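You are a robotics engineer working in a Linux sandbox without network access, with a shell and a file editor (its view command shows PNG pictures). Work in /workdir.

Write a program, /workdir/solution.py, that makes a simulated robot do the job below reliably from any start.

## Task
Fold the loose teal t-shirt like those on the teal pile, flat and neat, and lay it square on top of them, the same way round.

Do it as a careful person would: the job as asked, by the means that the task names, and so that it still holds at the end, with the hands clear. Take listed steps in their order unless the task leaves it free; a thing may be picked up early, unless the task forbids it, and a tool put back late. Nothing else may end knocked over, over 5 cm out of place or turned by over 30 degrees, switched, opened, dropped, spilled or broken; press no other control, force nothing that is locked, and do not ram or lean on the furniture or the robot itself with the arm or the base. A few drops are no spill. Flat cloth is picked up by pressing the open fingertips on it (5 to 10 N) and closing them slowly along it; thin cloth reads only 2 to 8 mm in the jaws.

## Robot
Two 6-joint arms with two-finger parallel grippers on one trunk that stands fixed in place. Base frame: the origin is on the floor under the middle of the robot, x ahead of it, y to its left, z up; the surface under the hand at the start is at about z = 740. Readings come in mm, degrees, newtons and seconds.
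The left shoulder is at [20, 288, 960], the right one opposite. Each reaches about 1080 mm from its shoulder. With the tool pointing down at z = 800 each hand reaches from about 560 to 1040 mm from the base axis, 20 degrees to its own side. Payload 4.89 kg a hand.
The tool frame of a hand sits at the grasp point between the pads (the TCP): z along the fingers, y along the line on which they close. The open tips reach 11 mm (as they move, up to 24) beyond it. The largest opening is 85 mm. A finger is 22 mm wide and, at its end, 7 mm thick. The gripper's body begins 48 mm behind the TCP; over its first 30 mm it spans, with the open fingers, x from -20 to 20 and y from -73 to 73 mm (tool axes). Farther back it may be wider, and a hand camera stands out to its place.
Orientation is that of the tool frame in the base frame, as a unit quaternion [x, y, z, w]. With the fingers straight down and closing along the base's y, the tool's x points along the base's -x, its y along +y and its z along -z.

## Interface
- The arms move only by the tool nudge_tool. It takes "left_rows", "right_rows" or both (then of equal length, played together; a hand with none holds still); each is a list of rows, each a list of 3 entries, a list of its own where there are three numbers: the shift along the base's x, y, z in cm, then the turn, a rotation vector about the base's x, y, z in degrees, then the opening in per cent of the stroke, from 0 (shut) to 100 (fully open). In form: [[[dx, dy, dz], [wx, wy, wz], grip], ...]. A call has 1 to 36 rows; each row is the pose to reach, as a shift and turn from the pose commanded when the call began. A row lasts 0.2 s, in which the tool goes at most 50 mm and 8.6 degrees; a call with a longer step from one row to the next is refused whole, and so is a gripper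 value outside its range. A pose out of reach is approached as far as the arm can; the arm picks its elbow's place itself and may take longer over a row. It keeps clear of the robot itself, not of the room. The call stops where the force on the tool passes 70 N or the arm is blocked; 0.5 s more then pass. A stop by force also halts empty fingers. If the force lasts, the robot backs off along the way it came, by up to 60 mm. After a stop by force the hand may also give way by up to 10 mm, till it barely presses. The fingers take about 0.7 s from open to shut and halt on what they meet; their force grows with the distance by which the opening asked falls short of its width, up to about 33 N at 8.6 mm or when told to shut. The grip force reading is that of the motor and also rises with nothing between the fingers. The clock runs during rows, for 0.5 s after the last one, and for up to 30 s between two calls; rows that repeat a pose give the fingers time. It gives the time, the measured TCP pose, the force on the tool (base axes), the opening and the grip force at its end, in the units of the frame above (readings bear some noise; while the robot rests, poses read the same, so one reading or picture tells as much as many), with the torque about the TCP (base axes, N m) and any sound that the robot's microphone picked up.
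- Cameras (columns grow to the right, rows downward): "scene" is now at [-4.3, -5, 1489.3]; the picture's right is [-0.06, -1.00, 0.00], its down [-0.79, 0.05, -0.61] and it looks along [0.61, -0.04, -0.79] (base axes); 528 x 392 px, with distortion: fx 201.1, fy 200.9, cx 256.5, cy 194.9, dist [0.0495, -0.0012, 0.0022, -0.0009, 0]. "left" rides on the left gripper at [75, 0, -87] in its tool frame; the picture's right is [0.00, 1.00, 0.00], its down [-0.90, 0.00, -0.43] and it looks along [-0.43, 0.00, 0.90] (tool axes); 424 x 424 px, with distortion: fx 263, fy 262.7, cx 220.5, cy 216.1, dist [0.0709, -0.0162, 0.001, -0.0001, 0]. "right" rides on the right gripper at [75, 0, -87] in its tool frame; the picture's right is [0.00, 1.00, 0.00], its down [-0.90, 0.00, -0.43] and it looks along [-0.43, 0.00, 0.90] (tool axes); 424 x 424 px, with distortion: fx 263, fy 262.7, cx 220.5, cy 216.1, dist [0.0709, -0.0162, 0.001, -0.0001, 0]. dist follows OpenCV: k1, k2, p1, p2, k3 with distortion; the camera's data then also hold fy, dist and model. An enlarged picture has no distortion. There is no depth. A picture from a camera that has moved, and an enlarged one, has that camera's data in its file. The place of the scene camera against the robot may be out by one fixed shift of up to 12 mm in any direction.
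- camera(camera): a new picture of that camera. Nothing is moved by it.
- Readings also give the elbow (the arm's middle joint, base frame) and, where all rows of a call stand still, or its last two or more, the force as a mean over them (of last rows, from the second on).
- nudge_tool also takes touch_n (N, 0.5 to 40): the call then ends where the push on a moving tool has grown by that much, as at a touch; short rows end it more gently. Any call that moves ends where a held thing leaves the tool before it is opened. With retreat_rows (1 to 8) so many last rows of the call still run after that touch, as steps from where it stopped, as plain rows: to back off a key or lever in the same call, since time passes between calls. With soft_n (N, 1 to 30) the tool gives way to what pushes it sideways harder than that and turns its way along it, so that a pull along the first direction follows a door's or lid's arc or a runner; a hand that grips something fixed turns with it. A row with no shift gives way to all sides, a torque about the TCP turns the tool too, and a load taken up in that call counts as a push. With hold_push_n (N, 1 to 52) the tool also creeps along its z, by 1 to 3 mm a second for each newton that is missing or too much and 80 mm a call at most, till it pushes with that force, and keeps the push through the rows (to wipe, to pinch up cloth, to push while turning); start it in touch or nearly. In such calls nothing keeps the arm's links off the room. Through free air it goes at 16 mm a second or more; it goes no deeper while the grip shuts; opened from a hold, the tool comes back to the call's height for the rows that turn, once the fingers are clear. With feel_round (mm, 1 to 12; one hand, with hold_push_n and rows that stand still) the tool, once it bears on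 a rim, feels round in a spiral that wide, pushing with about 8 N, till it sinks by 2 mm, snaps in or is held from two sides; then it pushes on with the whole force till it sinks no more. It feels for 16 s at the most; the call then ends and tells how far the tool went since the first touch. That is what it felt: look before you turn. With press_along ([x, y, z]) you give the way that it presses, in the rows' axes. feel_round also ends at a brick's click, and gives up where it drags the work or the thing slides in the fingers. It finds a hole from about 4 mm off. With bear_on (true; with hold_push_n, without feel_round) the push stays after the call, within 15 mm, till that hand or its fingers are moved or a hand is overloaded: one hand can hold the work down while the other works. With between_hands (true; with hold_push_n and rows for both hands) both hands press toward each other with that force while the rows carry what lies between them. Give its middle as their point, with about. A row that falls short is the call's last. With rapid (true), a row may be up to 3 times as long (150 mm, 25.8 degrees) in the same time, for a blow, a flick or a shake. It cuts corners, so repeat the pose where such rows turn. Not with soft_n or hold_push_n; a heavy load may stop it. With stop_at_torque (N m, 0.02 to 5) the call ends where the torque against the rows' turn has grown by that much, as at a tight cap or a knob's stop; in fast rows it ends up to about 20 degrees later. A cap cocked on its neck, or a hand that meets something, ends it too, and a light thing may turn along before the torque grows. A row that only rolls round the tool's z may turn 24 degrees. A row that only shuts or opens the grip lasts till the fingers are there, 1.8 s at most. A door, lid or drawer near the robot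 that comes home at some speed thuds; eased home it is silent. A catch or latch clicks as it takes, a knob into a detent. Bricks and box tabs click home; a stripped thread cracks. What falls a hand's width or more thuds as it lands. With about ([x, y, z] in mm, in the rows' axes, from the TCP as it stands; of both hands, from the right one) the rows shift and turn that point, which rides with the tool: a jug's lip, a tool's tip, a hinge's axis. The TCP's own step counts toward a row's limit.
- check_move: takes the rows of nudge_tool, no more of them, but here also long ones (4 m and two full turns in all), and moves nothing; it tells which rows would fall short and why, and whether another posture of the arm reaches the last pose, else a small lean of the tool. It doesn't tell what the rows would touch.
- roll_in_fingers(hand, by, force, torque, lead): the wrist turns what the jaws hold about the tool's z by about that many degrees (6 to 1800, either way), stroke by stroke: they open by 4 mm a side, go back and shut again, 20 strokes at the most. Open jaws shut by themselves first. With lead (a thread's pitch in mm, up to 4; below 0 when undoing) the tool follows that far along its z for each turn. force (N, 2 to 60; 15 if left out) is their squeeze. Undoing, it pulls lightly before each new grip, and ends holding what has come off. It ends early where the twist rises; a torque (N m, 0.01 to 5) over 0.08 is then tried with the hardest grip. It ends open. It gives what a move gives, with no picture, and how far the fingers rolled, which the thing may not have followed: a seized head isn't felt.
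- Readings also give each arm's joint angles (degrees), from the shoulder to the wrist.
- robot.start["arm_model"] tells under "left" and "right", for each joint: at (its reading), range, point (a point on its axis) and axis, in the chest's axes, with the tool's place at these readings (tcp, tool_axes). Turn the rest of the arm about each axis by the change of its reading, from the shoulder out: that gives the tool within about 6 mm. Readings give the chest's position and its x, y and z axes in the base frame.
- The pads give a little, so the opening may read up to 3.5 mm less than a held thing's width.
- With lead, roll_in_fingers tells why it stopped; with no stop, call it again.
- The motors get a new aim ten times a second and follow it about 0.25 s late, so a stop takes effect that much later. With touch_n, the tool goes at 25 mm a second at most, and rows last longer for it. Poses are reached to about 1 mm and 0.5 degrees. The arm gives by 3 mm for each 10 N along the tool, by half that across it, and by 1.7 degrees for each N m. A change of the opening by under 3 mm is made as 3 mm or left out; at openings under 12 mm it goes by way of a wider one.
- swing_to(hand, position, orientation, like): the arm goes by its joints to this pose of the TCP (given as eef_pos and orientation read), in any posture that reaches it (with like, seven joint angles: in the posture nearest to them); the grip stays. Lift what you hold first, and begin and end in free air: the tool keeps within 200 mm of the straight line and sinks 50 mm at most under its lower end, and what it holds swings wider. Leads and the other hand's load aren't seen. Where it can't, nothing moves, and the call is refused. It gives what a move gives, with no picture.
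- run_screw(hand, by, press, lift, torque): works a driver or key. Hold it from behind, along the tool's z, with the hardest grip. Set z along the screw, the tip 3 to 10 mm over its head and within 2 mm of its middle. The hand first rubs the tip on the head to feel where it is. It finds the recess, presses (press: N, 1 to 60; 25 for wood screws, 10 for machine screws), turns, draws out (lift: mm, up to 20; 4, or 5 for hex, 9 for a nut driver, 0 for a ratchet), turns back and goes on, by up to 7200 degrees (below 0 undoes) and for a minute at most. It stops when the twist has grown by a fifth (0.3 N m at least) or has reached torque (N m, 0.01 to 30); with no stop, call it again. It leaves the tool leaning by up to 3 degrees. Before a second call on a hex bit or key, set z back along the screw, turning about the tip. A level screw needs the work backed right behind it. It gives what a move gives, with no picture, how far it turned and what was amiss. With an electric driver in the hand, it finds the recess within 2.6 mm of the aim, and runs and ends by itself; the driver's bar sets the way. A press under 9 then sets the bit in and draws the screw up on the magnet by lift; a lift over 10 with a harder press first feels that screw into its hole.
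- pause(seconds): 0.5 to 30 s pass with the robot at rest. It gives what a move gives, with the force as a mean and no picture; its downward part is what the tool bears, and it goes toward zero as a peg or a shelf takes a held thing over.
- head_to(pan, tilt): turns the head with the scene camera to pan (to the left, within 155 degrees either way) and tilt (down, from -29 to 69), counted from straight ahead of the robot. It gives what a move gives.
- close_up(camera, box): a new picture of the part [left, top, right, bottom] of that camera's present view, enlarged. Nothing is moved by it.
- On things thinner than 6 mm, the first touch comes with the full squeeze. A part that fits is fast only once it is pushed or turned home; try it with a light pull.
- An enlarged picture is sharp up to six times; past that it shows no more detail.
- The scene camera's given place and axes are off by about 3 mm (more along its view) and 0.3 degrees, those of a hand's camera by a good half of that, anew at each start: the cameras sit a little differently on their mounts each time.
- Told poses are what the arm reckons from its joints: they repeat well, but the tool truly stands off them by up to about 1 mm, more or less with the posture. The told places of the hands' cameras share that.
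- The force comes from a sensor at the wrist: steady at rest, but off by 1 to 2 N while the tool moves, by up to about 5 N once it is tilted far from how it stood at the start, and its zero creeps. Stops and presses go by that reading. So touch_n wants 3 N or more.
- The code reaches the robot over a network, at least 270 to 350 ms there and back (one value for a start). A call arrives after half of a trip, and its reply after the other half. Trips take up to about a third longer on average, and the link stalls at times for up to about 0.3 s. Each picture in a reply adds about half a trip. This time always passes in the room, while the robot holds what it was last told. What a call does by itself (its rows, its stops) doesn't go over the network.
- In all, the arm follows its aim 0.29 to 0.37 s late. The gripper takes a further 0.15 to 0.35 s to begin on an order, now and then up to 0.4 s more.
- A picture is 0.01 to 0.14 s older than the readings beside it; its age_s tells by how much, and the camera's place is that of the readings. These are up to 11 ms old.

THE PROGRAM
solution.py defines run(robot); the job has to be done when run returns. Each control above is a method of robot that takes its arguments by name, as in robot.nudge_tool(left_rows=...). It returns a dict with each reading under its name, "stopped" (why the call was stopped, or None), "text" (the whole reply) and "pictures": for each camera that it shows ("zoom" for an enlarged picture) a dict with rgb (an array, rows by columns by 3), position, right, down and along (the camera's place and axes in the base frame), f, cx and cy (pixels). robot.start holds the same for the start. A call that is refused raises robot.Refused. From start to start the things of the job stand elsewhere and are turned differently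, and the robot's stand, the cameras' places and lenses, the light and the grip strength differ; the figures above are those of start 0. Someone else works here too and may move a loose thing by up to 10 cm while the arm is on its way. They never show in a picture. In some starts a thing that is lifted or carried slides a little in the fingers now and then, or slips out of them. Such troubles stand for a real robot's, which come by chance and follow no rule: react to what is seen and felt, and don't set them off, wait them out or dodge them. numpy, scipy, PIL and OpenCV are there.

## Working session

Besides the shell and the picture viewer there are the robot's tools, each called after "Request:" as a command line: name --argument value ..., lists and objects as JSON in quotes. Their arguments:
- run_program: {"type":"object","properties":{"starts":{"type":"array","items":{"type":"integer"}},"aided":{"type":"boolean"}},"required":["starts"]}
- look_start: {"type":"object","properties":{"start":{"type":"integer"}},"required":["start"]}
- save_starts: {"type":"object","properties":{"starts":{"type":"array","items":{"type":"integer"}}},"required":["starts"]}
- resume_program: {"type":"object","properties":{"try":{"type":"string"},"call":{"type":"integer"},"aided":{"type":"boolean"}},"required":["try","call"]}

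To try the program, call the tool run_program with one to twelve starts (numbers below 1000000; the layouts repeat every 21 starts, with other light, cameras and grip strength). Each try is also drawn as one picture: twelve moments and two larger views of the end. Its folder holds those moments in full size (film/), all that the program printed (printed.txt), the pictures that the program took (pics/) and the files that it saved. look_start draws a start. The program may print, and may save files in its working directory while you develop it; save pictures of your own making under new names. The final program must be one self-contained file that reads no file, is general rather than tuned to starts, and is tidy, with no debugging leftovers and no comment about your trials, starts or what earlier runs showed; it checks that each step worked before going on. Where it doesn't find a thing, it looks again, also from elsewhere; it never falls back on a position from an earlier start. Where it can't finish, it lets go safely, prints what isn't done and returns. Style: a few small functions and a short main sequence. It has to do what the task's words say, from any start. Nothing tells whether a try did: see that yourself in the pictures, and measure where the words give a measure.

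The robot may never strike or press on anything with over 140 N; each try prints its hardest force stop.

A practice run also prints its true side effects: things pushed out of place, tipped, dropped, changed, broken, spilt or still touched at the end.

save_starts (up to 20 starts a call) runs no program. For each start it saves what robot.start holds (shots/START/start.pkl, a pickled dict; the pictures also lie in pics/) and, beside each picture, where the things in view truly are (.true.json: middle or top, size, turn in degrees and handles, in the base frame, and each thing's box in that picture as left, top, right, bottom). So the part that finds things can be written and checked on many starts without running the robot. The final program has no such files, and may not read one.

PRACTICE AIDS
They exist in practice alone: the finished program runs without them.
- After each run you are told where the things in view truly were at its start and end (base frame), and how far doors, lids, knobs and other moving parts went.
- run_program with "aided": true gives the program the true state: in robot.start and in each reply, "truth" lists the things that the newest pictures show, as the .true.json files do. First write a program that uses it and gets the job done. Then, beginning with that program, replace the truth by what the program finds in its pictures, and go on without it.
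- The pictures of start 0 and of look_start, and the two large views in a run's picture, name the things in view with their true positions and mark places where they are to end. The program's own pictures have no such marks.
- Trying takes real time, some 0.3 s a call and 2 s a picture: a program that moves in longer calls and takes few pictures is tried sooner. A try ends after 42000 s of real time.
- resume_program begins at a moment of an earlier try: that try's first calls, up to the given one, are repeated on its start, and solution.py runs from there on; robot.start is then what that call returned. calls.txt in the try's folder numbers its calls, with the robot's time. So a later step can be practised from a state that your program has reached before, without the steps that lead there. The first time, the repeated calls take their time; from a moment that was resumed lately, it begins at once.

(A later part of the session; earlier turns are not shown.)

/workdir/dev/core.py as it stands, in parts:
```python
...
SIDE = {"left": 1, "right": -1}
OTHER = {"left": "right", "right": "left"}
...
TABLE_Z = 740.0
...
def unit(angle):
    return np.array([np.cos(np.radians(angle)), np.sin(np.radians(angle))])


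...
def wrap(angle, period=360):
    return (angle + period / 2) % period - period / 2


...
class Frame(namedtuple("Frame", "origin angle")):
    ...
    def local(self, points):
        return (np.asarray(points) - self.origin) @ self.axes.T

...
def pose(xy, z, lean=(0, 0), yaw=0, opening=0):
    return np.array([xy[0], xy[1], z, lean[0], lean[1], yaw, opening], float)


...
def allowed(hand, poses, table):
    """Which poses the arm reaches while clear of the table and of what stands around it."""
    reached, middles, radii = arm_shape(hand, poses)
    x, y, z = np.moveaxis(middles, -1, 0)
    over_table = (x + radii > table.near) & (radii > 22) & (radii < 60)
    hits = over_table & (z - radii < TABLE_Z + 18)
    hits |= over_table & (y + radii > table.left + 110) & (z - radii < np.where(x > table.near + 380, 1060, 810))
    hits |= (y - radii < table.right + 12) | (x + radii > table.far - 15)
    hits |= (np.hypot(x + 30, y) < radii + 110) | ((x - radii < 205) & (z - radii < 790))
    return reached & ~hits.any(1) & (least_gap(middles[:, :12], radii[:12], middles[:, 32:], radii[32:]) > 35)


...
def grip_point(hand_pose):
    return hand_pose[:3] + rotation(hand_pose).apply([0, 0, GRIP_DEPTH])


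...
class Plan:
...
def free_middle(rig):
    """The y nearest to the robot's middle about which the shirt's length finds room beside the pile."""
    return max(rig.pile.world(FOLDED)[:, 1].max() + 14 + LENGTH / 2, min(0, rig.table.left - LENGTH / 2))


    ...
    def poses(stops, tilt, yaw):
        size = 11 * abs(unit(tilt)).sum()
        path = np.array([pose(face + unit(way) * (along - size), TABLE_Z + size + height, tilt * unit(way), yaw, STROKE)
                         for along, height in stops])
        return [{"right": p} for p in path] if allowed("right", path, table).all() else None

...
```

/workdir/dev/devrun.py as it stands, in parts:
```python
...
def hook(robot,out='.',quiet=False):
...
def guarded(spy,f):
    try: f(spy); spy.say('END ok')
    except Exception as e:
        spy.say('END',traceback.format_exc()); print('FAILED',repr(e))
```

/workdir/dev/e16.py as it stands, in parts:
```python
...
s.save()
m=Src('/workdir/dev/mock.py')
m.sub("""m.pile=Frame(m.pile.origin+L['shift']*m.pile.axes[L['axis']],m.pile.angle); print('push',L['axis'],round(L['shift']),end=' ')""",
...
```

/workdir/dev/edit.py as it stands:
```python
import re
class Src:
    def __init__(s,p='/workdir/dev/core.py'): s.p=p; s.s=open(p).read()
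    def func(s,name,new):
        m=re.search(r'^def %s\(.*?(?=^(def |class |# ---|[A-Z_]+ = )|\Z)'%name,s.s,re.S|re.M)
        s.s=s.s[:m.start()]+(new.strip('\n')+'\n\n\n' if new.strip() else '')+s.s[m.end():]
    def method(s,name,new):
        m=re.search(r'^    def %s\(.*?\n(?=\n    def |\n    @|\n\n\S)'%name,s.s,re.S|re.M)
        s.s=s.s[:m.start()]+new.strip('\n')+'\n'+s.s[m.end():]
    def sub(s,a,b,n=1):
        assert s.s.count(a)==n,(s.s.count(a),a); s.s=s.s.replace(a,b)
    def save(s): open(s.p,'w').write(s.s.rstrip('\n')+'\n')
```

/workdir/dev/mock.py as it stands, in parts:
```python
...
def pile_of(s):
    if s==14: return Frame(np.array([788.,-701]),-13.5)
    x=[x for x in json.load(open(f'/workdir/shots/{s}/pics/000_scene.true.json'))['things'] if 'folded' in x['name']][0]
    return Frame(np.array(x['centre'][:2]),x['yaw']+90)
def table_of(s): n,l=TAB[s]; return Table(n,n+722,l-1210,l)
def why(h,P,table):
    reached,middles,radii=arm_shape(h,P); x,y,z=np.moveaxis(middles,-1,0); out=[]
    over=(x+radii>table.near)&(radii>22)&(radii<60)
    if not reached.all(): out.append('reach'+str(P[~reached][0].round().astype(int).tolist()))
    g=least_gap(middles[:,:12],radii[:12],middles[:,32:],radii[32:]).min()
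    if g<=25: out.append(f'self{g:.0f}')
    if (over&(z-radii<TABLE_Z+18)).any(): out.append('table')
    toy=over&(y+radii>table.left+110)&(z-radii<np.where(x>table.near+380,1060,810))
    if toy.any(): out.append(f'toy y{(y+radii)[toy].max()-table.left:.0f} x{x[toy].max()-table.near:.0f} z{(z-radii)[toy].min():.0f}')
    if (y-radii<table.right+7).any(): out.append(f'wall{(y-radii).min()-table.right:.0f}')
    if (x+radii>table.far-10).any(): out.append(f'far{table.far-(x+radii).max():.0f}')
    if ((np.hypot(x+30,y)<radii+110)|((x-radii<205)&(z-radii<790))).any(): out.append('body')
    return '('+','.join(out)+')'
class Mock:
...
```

View /tmp/a.png

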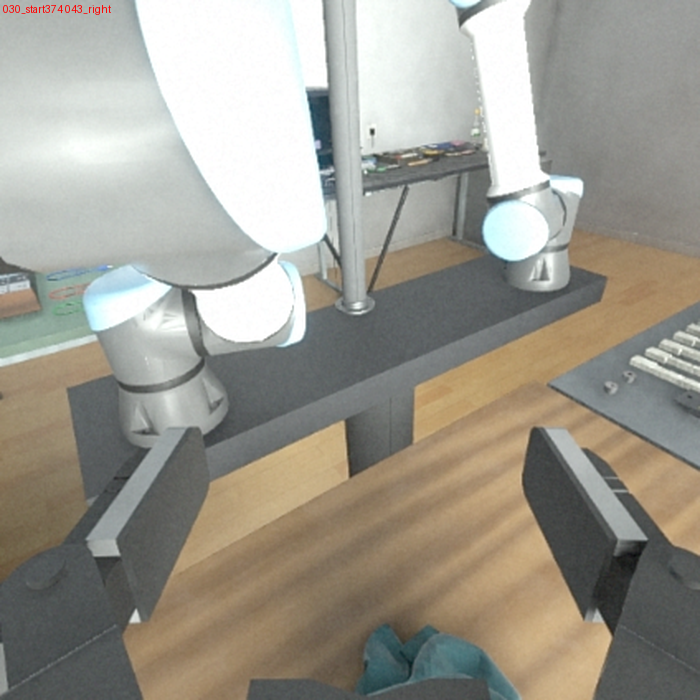

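```bash
cd /workdir/dev && cat > e17.py <<'E'
from edit import Src
s=Src()
s.sub('''    hits |= (np.hypot(x + 30, y) < radii + 110) | ((x - radii < 205) & (z - radii < 790))
''','''    post = np.where(z + radii > 1410, 110, 55)
    hits |= (np.hypot(x + 30, y) < radii + post) | ((x - radii < 205) & (z - radii < 790))
''')
s.sub('''"""Which poses the arm reaches while clear of the table and of what stands around it."""''','''"""Which poses the arm reaches while clear of the table, of what stands around it and of the head on its post."""''')
s.save()
m=Src('/workdir/dev/mock.py'); m.sub("radii+110)|","radii+np.where(z+radii>1410,110,55))|"); m.save()
E
python e17.py; cat > t24.py <<'E'
"""yaw of the jaws from the fold line in the half fold, and tilts at the packet, by layout (mock)"""
import mock,io,contextlib
from mock import *
t0=core.turn_over
def turn(rig,line,**k):
    out=[]
    for h in SIDE:
        g=line.local(grip_point(rig.poses[h])[:2]); o=line.local(grip_point(rig.poses[OTHER[h]])[:2])
        d=wrap(rig.poses[h][5]-line.angle-90,180)
        out.append(f"{h[0]}{rig.poses[h][:2].round().astype(int).tolist()} d={d*np.sign(g[1]-o[1]):3.0f} lean={rig.poses[h][3:5].round().astype(int).tolist()}")
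    r=t0(rig,line,**k)
    if k['arch']>.6: R.append(' '.join(out)+' -> '+str([rig.poses[h][3:6].round().astype(int).tolist() for h in SIDE]))
    return r
core.turn_over=turn
for s in map(int,sys.argv[1:]):
    for face in eval(os.environ.get('FACES','[0]')):
        R=[]; m=Mock(s,face); os.makedirs(f'/tmp/mock/x{s}',exist_ok=True); spy=devrun.hook(m,f'/tmp/mock/x{s}',quiet=True)
        def tr2(*w,plan=None,shoot=(),tr=core.trace,**k):
            if w[0]=='swing': R.append('further %.0f tl %.0f tr %.0f'%(w[1],w[2]['left'],w[2]['right']))
            if w[0]=='TROUBLE': R.append(str(w[1]))
            tr(*w,**k)
        core.trace=tr2
        with contextlib.redirect_stdout(io.StringIO()): devrun.guarded(spy,core.run)
        print(s,face,' | '.join(R),m.gap,*[b for b in m.bad if '()' not in b and 'toy' not in b],flush=True)
E
(python t24.py 0 1 2 3 4 5 6 7 8 9 > /tmp/m1.txt 2>&1 & python t24.py 10 11 12 13 14 15 16 17 18 19 > /tmp/m2.txt 2>&1; wait); cat /tmp/m1.txt /tmp/m2.txt
```

```text
0 0 l[544, -254] d=  0 lean=[0, 6] r[343, -246] d= -0 lean=[0, 6] -> [[-15, -18, -2], [-6, 0, -2]] | further 18 tl 36 tr 0 (28, 'turn_over')
1 0 l[403, -367] d=  0 lean=[0, 6] r[610, -376] d= -0 lean=[-12, 7] -> [[-1, -30, -2], [8, -14, -2]] | further 25 tl 30 tr -0 (25, 'turn_over')
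2 0 l[544, -36] d= -0 lean=[0, 6] r[341, -27] d=  0 lean=[6, 6] -> [[-1, -30, -2], [-10, 17, -2]] | further 10 tl 24 tr 0 (37, 'fold_in_half') l:hang_by_side(body) r:look_at_shirt(body)
3 0 l[544, -118] d= -0 lean=[0, 6] r[343, -110] d= -0 lean=[0, 6] -> [[-1, -30, -2], [-10, 17, -2]] | further 12 tl 30 tr 0 (26, 'fold_in_half') r:look_at_shirt(body) l:look_at_shirt(body) l:hang_by_side(body)
4 0 l[544, -186] d=  0 lean=[0, 6] r[343, -177] d=  0 lean=[0, 6] -> [[-7, -28, -2], [-8, 5, -2]] | further 0 tl 36 tr 0 (26, 'check_stack')
5 0 l[544, -296] d= -0 lean=[0, 6] r[346, -287] d=  0 lean=[-6, 6] -> [[-6, -26, -2], [2, -12, -2]] | further 21 tl 36 tr 0 (25, 'fold_in_half') r:turn_over(body)
6 0 l[544, -228] d= -0 lean=[0, 6] r[343, -220] d=  0 lean=[0, 6] -> [[-7, -28, -2], [-7, 5, -2]] | further 1 tl 36 tr -0 (28, 'check_stack')
7 0 l[544, -191] d= -0 lean=[0, 6] r[343, -182] d=  0 lean=[0, 6] -> [[-4, -35, -2], [-7, 0, -2]] | further 21 tl 36 tr 0 (29, 'bring_pile_near')
8 0 l[695, -266] d=  0 lean=[18, 5] r[492, -257] d= -0 lean=[18, 5] -> [[-1, -30, -3], [17, 1, -3]] | further 25 tl 36 tr 0 (27, 'fold_in_half')
9 0 l[708, -255] d= -0 lean=[24, 5] r[504, -247] d=  0 lean=[30, 5] -> [[-1, -30, -2], [11, -9, -2]] | further 11 tl 36 tr 0 (31, 'fold_in_half')
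10 0 l[355, -340] d=  0 lean=[-6, 6] r[562, -349] d= -0 lean=[-18, 7] -> [[-1, -30, -3], [12, -18, -3]] | further 22 tl 36 tr 0 (25, 'turn_over')
11 0 l[544, -297] d= -0 lean=[0, 6] r[345, -288] d=  0 lean=[-6, 6] -> [[-10, -14, -2], [2, -12, -2]] | further 28 tl 36 tr 0 (25, 'fold_in_half')
12 0 l[544, -248] d=  0 lean=[0, 6] r[343, -240] d=  0 lean=[0, 6] -> [[-6, -34, -2], [-6, 0, -2]] | further 20 tl 36 tr 0 (25, 'turn_over')
13 0 l[651, -156] d= -0 lean=[0, 6] r[446, -147] d=  0 lean=[6, 6] -> [[-1, -30, -2], [26, 17, -2]] | further 28 tl 36 tr -0 (26, 'look_at_pile')
14 0 l[452, -413] d= 10 lean=[19, 2] r[661, -423] d= -0 lean=[0, 6] -> [[-1, -30, -13], [12, -18, -3]] | further 21 tl 24 tr 0 (26, 'take_packet')
15 0 l[544, -126] d=  0 lean=[0, 6] r[343, -117] d= -0 lean=[0, 6] -> [[-1, -30, -2], [-10, 17, -2]] | further 23 tl 30 tr -0 (27, 'fold_in_half') l:hang_by_side(body) r:look_at_shirt(body)
16 0 l[656, -221] d= -0 lean=[0, 6] r[453, -212] d=  0 lean=[0, 6] -> [[-1, -30, -2], [20, 6, -2]] | further 24 tl 36 tr -0 (26, 'look_at_pile')
17 0 l[348, -472] d=-60 lean=[-12, -14] r[550, -487] d= -0 lean=[-18, 7] -> [[-1, -30, 58], [-1, -30, -2]] | further 29 tl 30 tr 0 (20, 'take_tip') l:lay_on_pile(body) l:take_packet(body)
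18 0 l[544, -148] d= -0 lean=[0, 6] r[343, -140] d=  0 lean=[0, 6] -> [[-1, -30, -2], [-10, 17, -2]] | further 1 tl 30 tr 0 (29, 'fold_in_half') l:hang_by_side(body)
19 0 l[544, -166] d=  0 lean=[0, 6] r[343, -157] d=  0 lean=[0, 6] -> [[-1, -30, -2], [-10, 17, -2]] | further 25 tl 30 tr 0 (31, 'fold_in_half') l:hang_by_side(body)
```

```bash
cd /workdir/dev && grep -n "front_line" core.py && cat > e18.py <<'E'
from edit import Src
s=Src()
s.func('front_line','''
def front_line(rig):
    """The x up to which the shirt is laid toward the robot; far to the right, the left arm needs room to pass the right one."""
    return max(rig.table.near + 22, 340, 310 - 0.6 * free_middle(rig))
''')
s.s=s.s.replace("front_line(rig.table)","front_line(rig)")
s.sub('''        start, wanted = starts[hand] + pull, pose(landings[hand], TABLE_Z + height, 30 * unit(line.angle), starts[hand][5])
''','''        start = starts[hand] + pull
        wanted = pose(landings[hand], TABLE_Z + height, 30 * unit(line.angle), mirrored(start[5], line))
''')
s.sub('''def pinch_poses(''','''def mirrored(yaw, line):
    """The yaw that a pinched ridge of cloth has once it is turned over a fold line."""
    return yaw - 2 * wrap(yaw - line.angle - 90, 180)


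def pinch_poses(''')
s.sub("the wrist must be able to keep its yaw on the other side.","the wrist must be able to follow it to the other side.")
s.sub("abs(poses[:, 5] - onward - 12 * SIDE[hand]) < 155","abs(mirrored(poses[:, 5], over) - onward - 12 * SIDE[hand]) < 155")
s.save()
E
cp core.py core_v19a.py; python e18.py; FACES=[0,1] python t24.py 17 14 10 1 9 8; python - <<'E'
from mock import *
class R: pass
for s in range(20):
    r=R(); r.pile=pile_of(s); r.table=table_of(s); print(s,round(free_middle(r)),round(front_line(r)),end=' | ')
E
```

```text
661:def front_line(table):
774:    rig.move(spread_poses(front_line(rig.table) + 490, min(free_middle(rig) / 2, rig.table.left - span / 2), span, 1330))
831:    laid = spread_poses(front_line(rig.table) + 10, (y + rig.poses[hand][1]) / 2, hands_apart(rig) - 30, 845, 0)
870:    start = max(front_line(rig.table), 400)
902:    side, front = SIDE[hem_hand], front_line(rig.table)
1291:        x, y = front_line(rig.table) + 250, min(free_middle(rig), rig.table.left - 170)
17 0 l[421, -472] d= 50 lean=[14, -12] r[626, -487] d=  0 lean=[0, 6] -> [[-1, -30, 48], [5, -30, -2]] | further 30 tl 36 tr 0 (20, 'take_tip') l:lay_on_pile(body)
17 1 l[445, -517] d= 50 lean=[27, -24] r[652, -519] d= -0 lean=[0, 6] -> [[1, -30, 52], [1, -30, 2]] | further 34 tl 24 tr 0 (20, 'take_tip')
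14 0 l[452, -413] d= 10 lean=[19, 2] r[661, -423] d= -0 lean=[0, 6] -> [[-1, -30, 7], [12, -18, -3]] | further 21 tl 24 tr 0 (26, 'take_packet')
14 1 l[477, -457] d= 30 lean=[29, -9] r[686, -453] d= -0 lean=[0, 6] -> [[1, -30, 32], [1, -30, 2]] | further 19 tl 30 tr 0 (38, 'bring_pile_near')
10 0 l[355, -340] d=  0 lean=[-6, 6] r[562, -349] d= -0 lean=[-18, 7] -> [[-1, -30, -3], [12, -18, -3]] | further 22 tl 36 tr 0 (25, 'turn_over')
10 1 l[381, -387] d=  0 lean=[0, 6] r[585, -378] d= -0 lean=[-12, 5] -> [[1, -30, 2], [1, -30, 2]] | further 22 tl 36 tr 0 (19, 'fold_in_half') l:fold_in_half(body)
1 0 l[403, -367] d=  0 lean=[0, 6] r[610, -376] d= -0 lean=[-12, 7] -> [[-1, -30, -2], [8, -14, -2]] | further 25 tl 30 tr -0 (25, 'turn_over')
1 1 l[427, -413] d= 20 lean=[13, 2] r[629, -406] d= -0 lean=[0, 6] -> [[1, -30, 23], [1, -30, 3]] | further 25 tl 30 tr -0 (25, 'fold_in_half')
9 0 l[708, -255] d= -0 lean=[24, 5] r[504, -247] d=  0 lean=[30, 5] -> [[-1, -30, -2], [11, -9, -2]] | further 11 tl 36 tr 0 (31, 'fold_in_half')
9 1 l[541, -293] d=  0 lean=[0, 6] r[746, -284] d= -0 lean=[-12, 5] -> [[7, -30, 2], [24, -11, 2]] | further 27 tl 30 tr 0 (17, 'lay_on_pile')
8 0 l[695, -266] d=  0 lean=[18, 5] r[492, -257] d= -0 lean=[18, 5] -> [[-1, -30, -3], [17, 1, -3]] | further 25 tl 36 tr 0 (27, 'fold_in_half')
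8 1 l[526, -305] d=  0 lean=[0, 6] r[728, -296] d= -0 lean=[-12, 5] -> [[4, -48, 3], [30, -20, 3]] | further 25 tl 36 tr 0 (23, 'turn_over')
0 44 340 | 1 -77 402 | 2 263 340 | 3 181 340 | 4 113 340 | 5 2 340 | 6 71 340 | 7 108 340 | 8 33 492 | 9 44 507 | 10 -45 357 | 11 0 340 | 12 51 340 | 13 143 447 | 14 -125 454 | 15 172 340 | 16 77 454 | 17 -190 424 | 18 152 340 | 19 132 340 | 
```

```bash
cd /workdir; cat solution.py | head -20; ls dev | head -100; ls runs | tail -20
```

```text
import sys; sys.path.insert(0,'/workdir/dev'); import devrun, probe
def run(robot): devrun.guarded(devrun.hook(robot), probe.go)
__pycache__
build.py
core.py
core_v10.py
core_v11.py
core_v12.py
core_v13.py
core_v14.py
core_v15.py
core_v16.py
core_v17.py
core_v17a.py
core_v18.py
core_v19a.py
core_v5.py
core_v6.py
core_v8.py
core_v9.py
crop.py
devrun.py
e10.py
e11.py
e12.py
e13.py
e14.py
e15.py
e16.py
e17.py
e18.py
e3.py
e4.py
e5.py
e6.py
e7.py
e8.py
e9.py
edit.py
end.py
ends.py
exp1.py
final.py
final_v17.py
final_v18.py
geo.py
hang.py
kreplay.py
lib.py
m.sh
mc.py
meas.py
mock.py
mont.py
own.py
pick.py
probe.py
queue.txt
replay.py
rs.py
segv.py
skew.py
solution_015.py
stages.py
sv.py
t1.py
t10.py
t11.py
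t12.py
t13.py
t14.py
t15.py
t16.py
t17.py
t18.py
t19.py
t2.py
t20.py
t21.py
t22.py
t23.py
t24.py
t25.py
t26.py
t3.py
t4.py
t5.py
t6.py
t7.py
t8.py
t9.py
topv.py
variants.py
026_start350
026_start353
026_start356
027_start350
028_start358
028_start360
028_start362
028_start363
028_start365
028_start367
028_start368
028_start369
028_start371
028_start373
028_start374
028_start376
029_start371
029_start374
030_start371
030_start374
```

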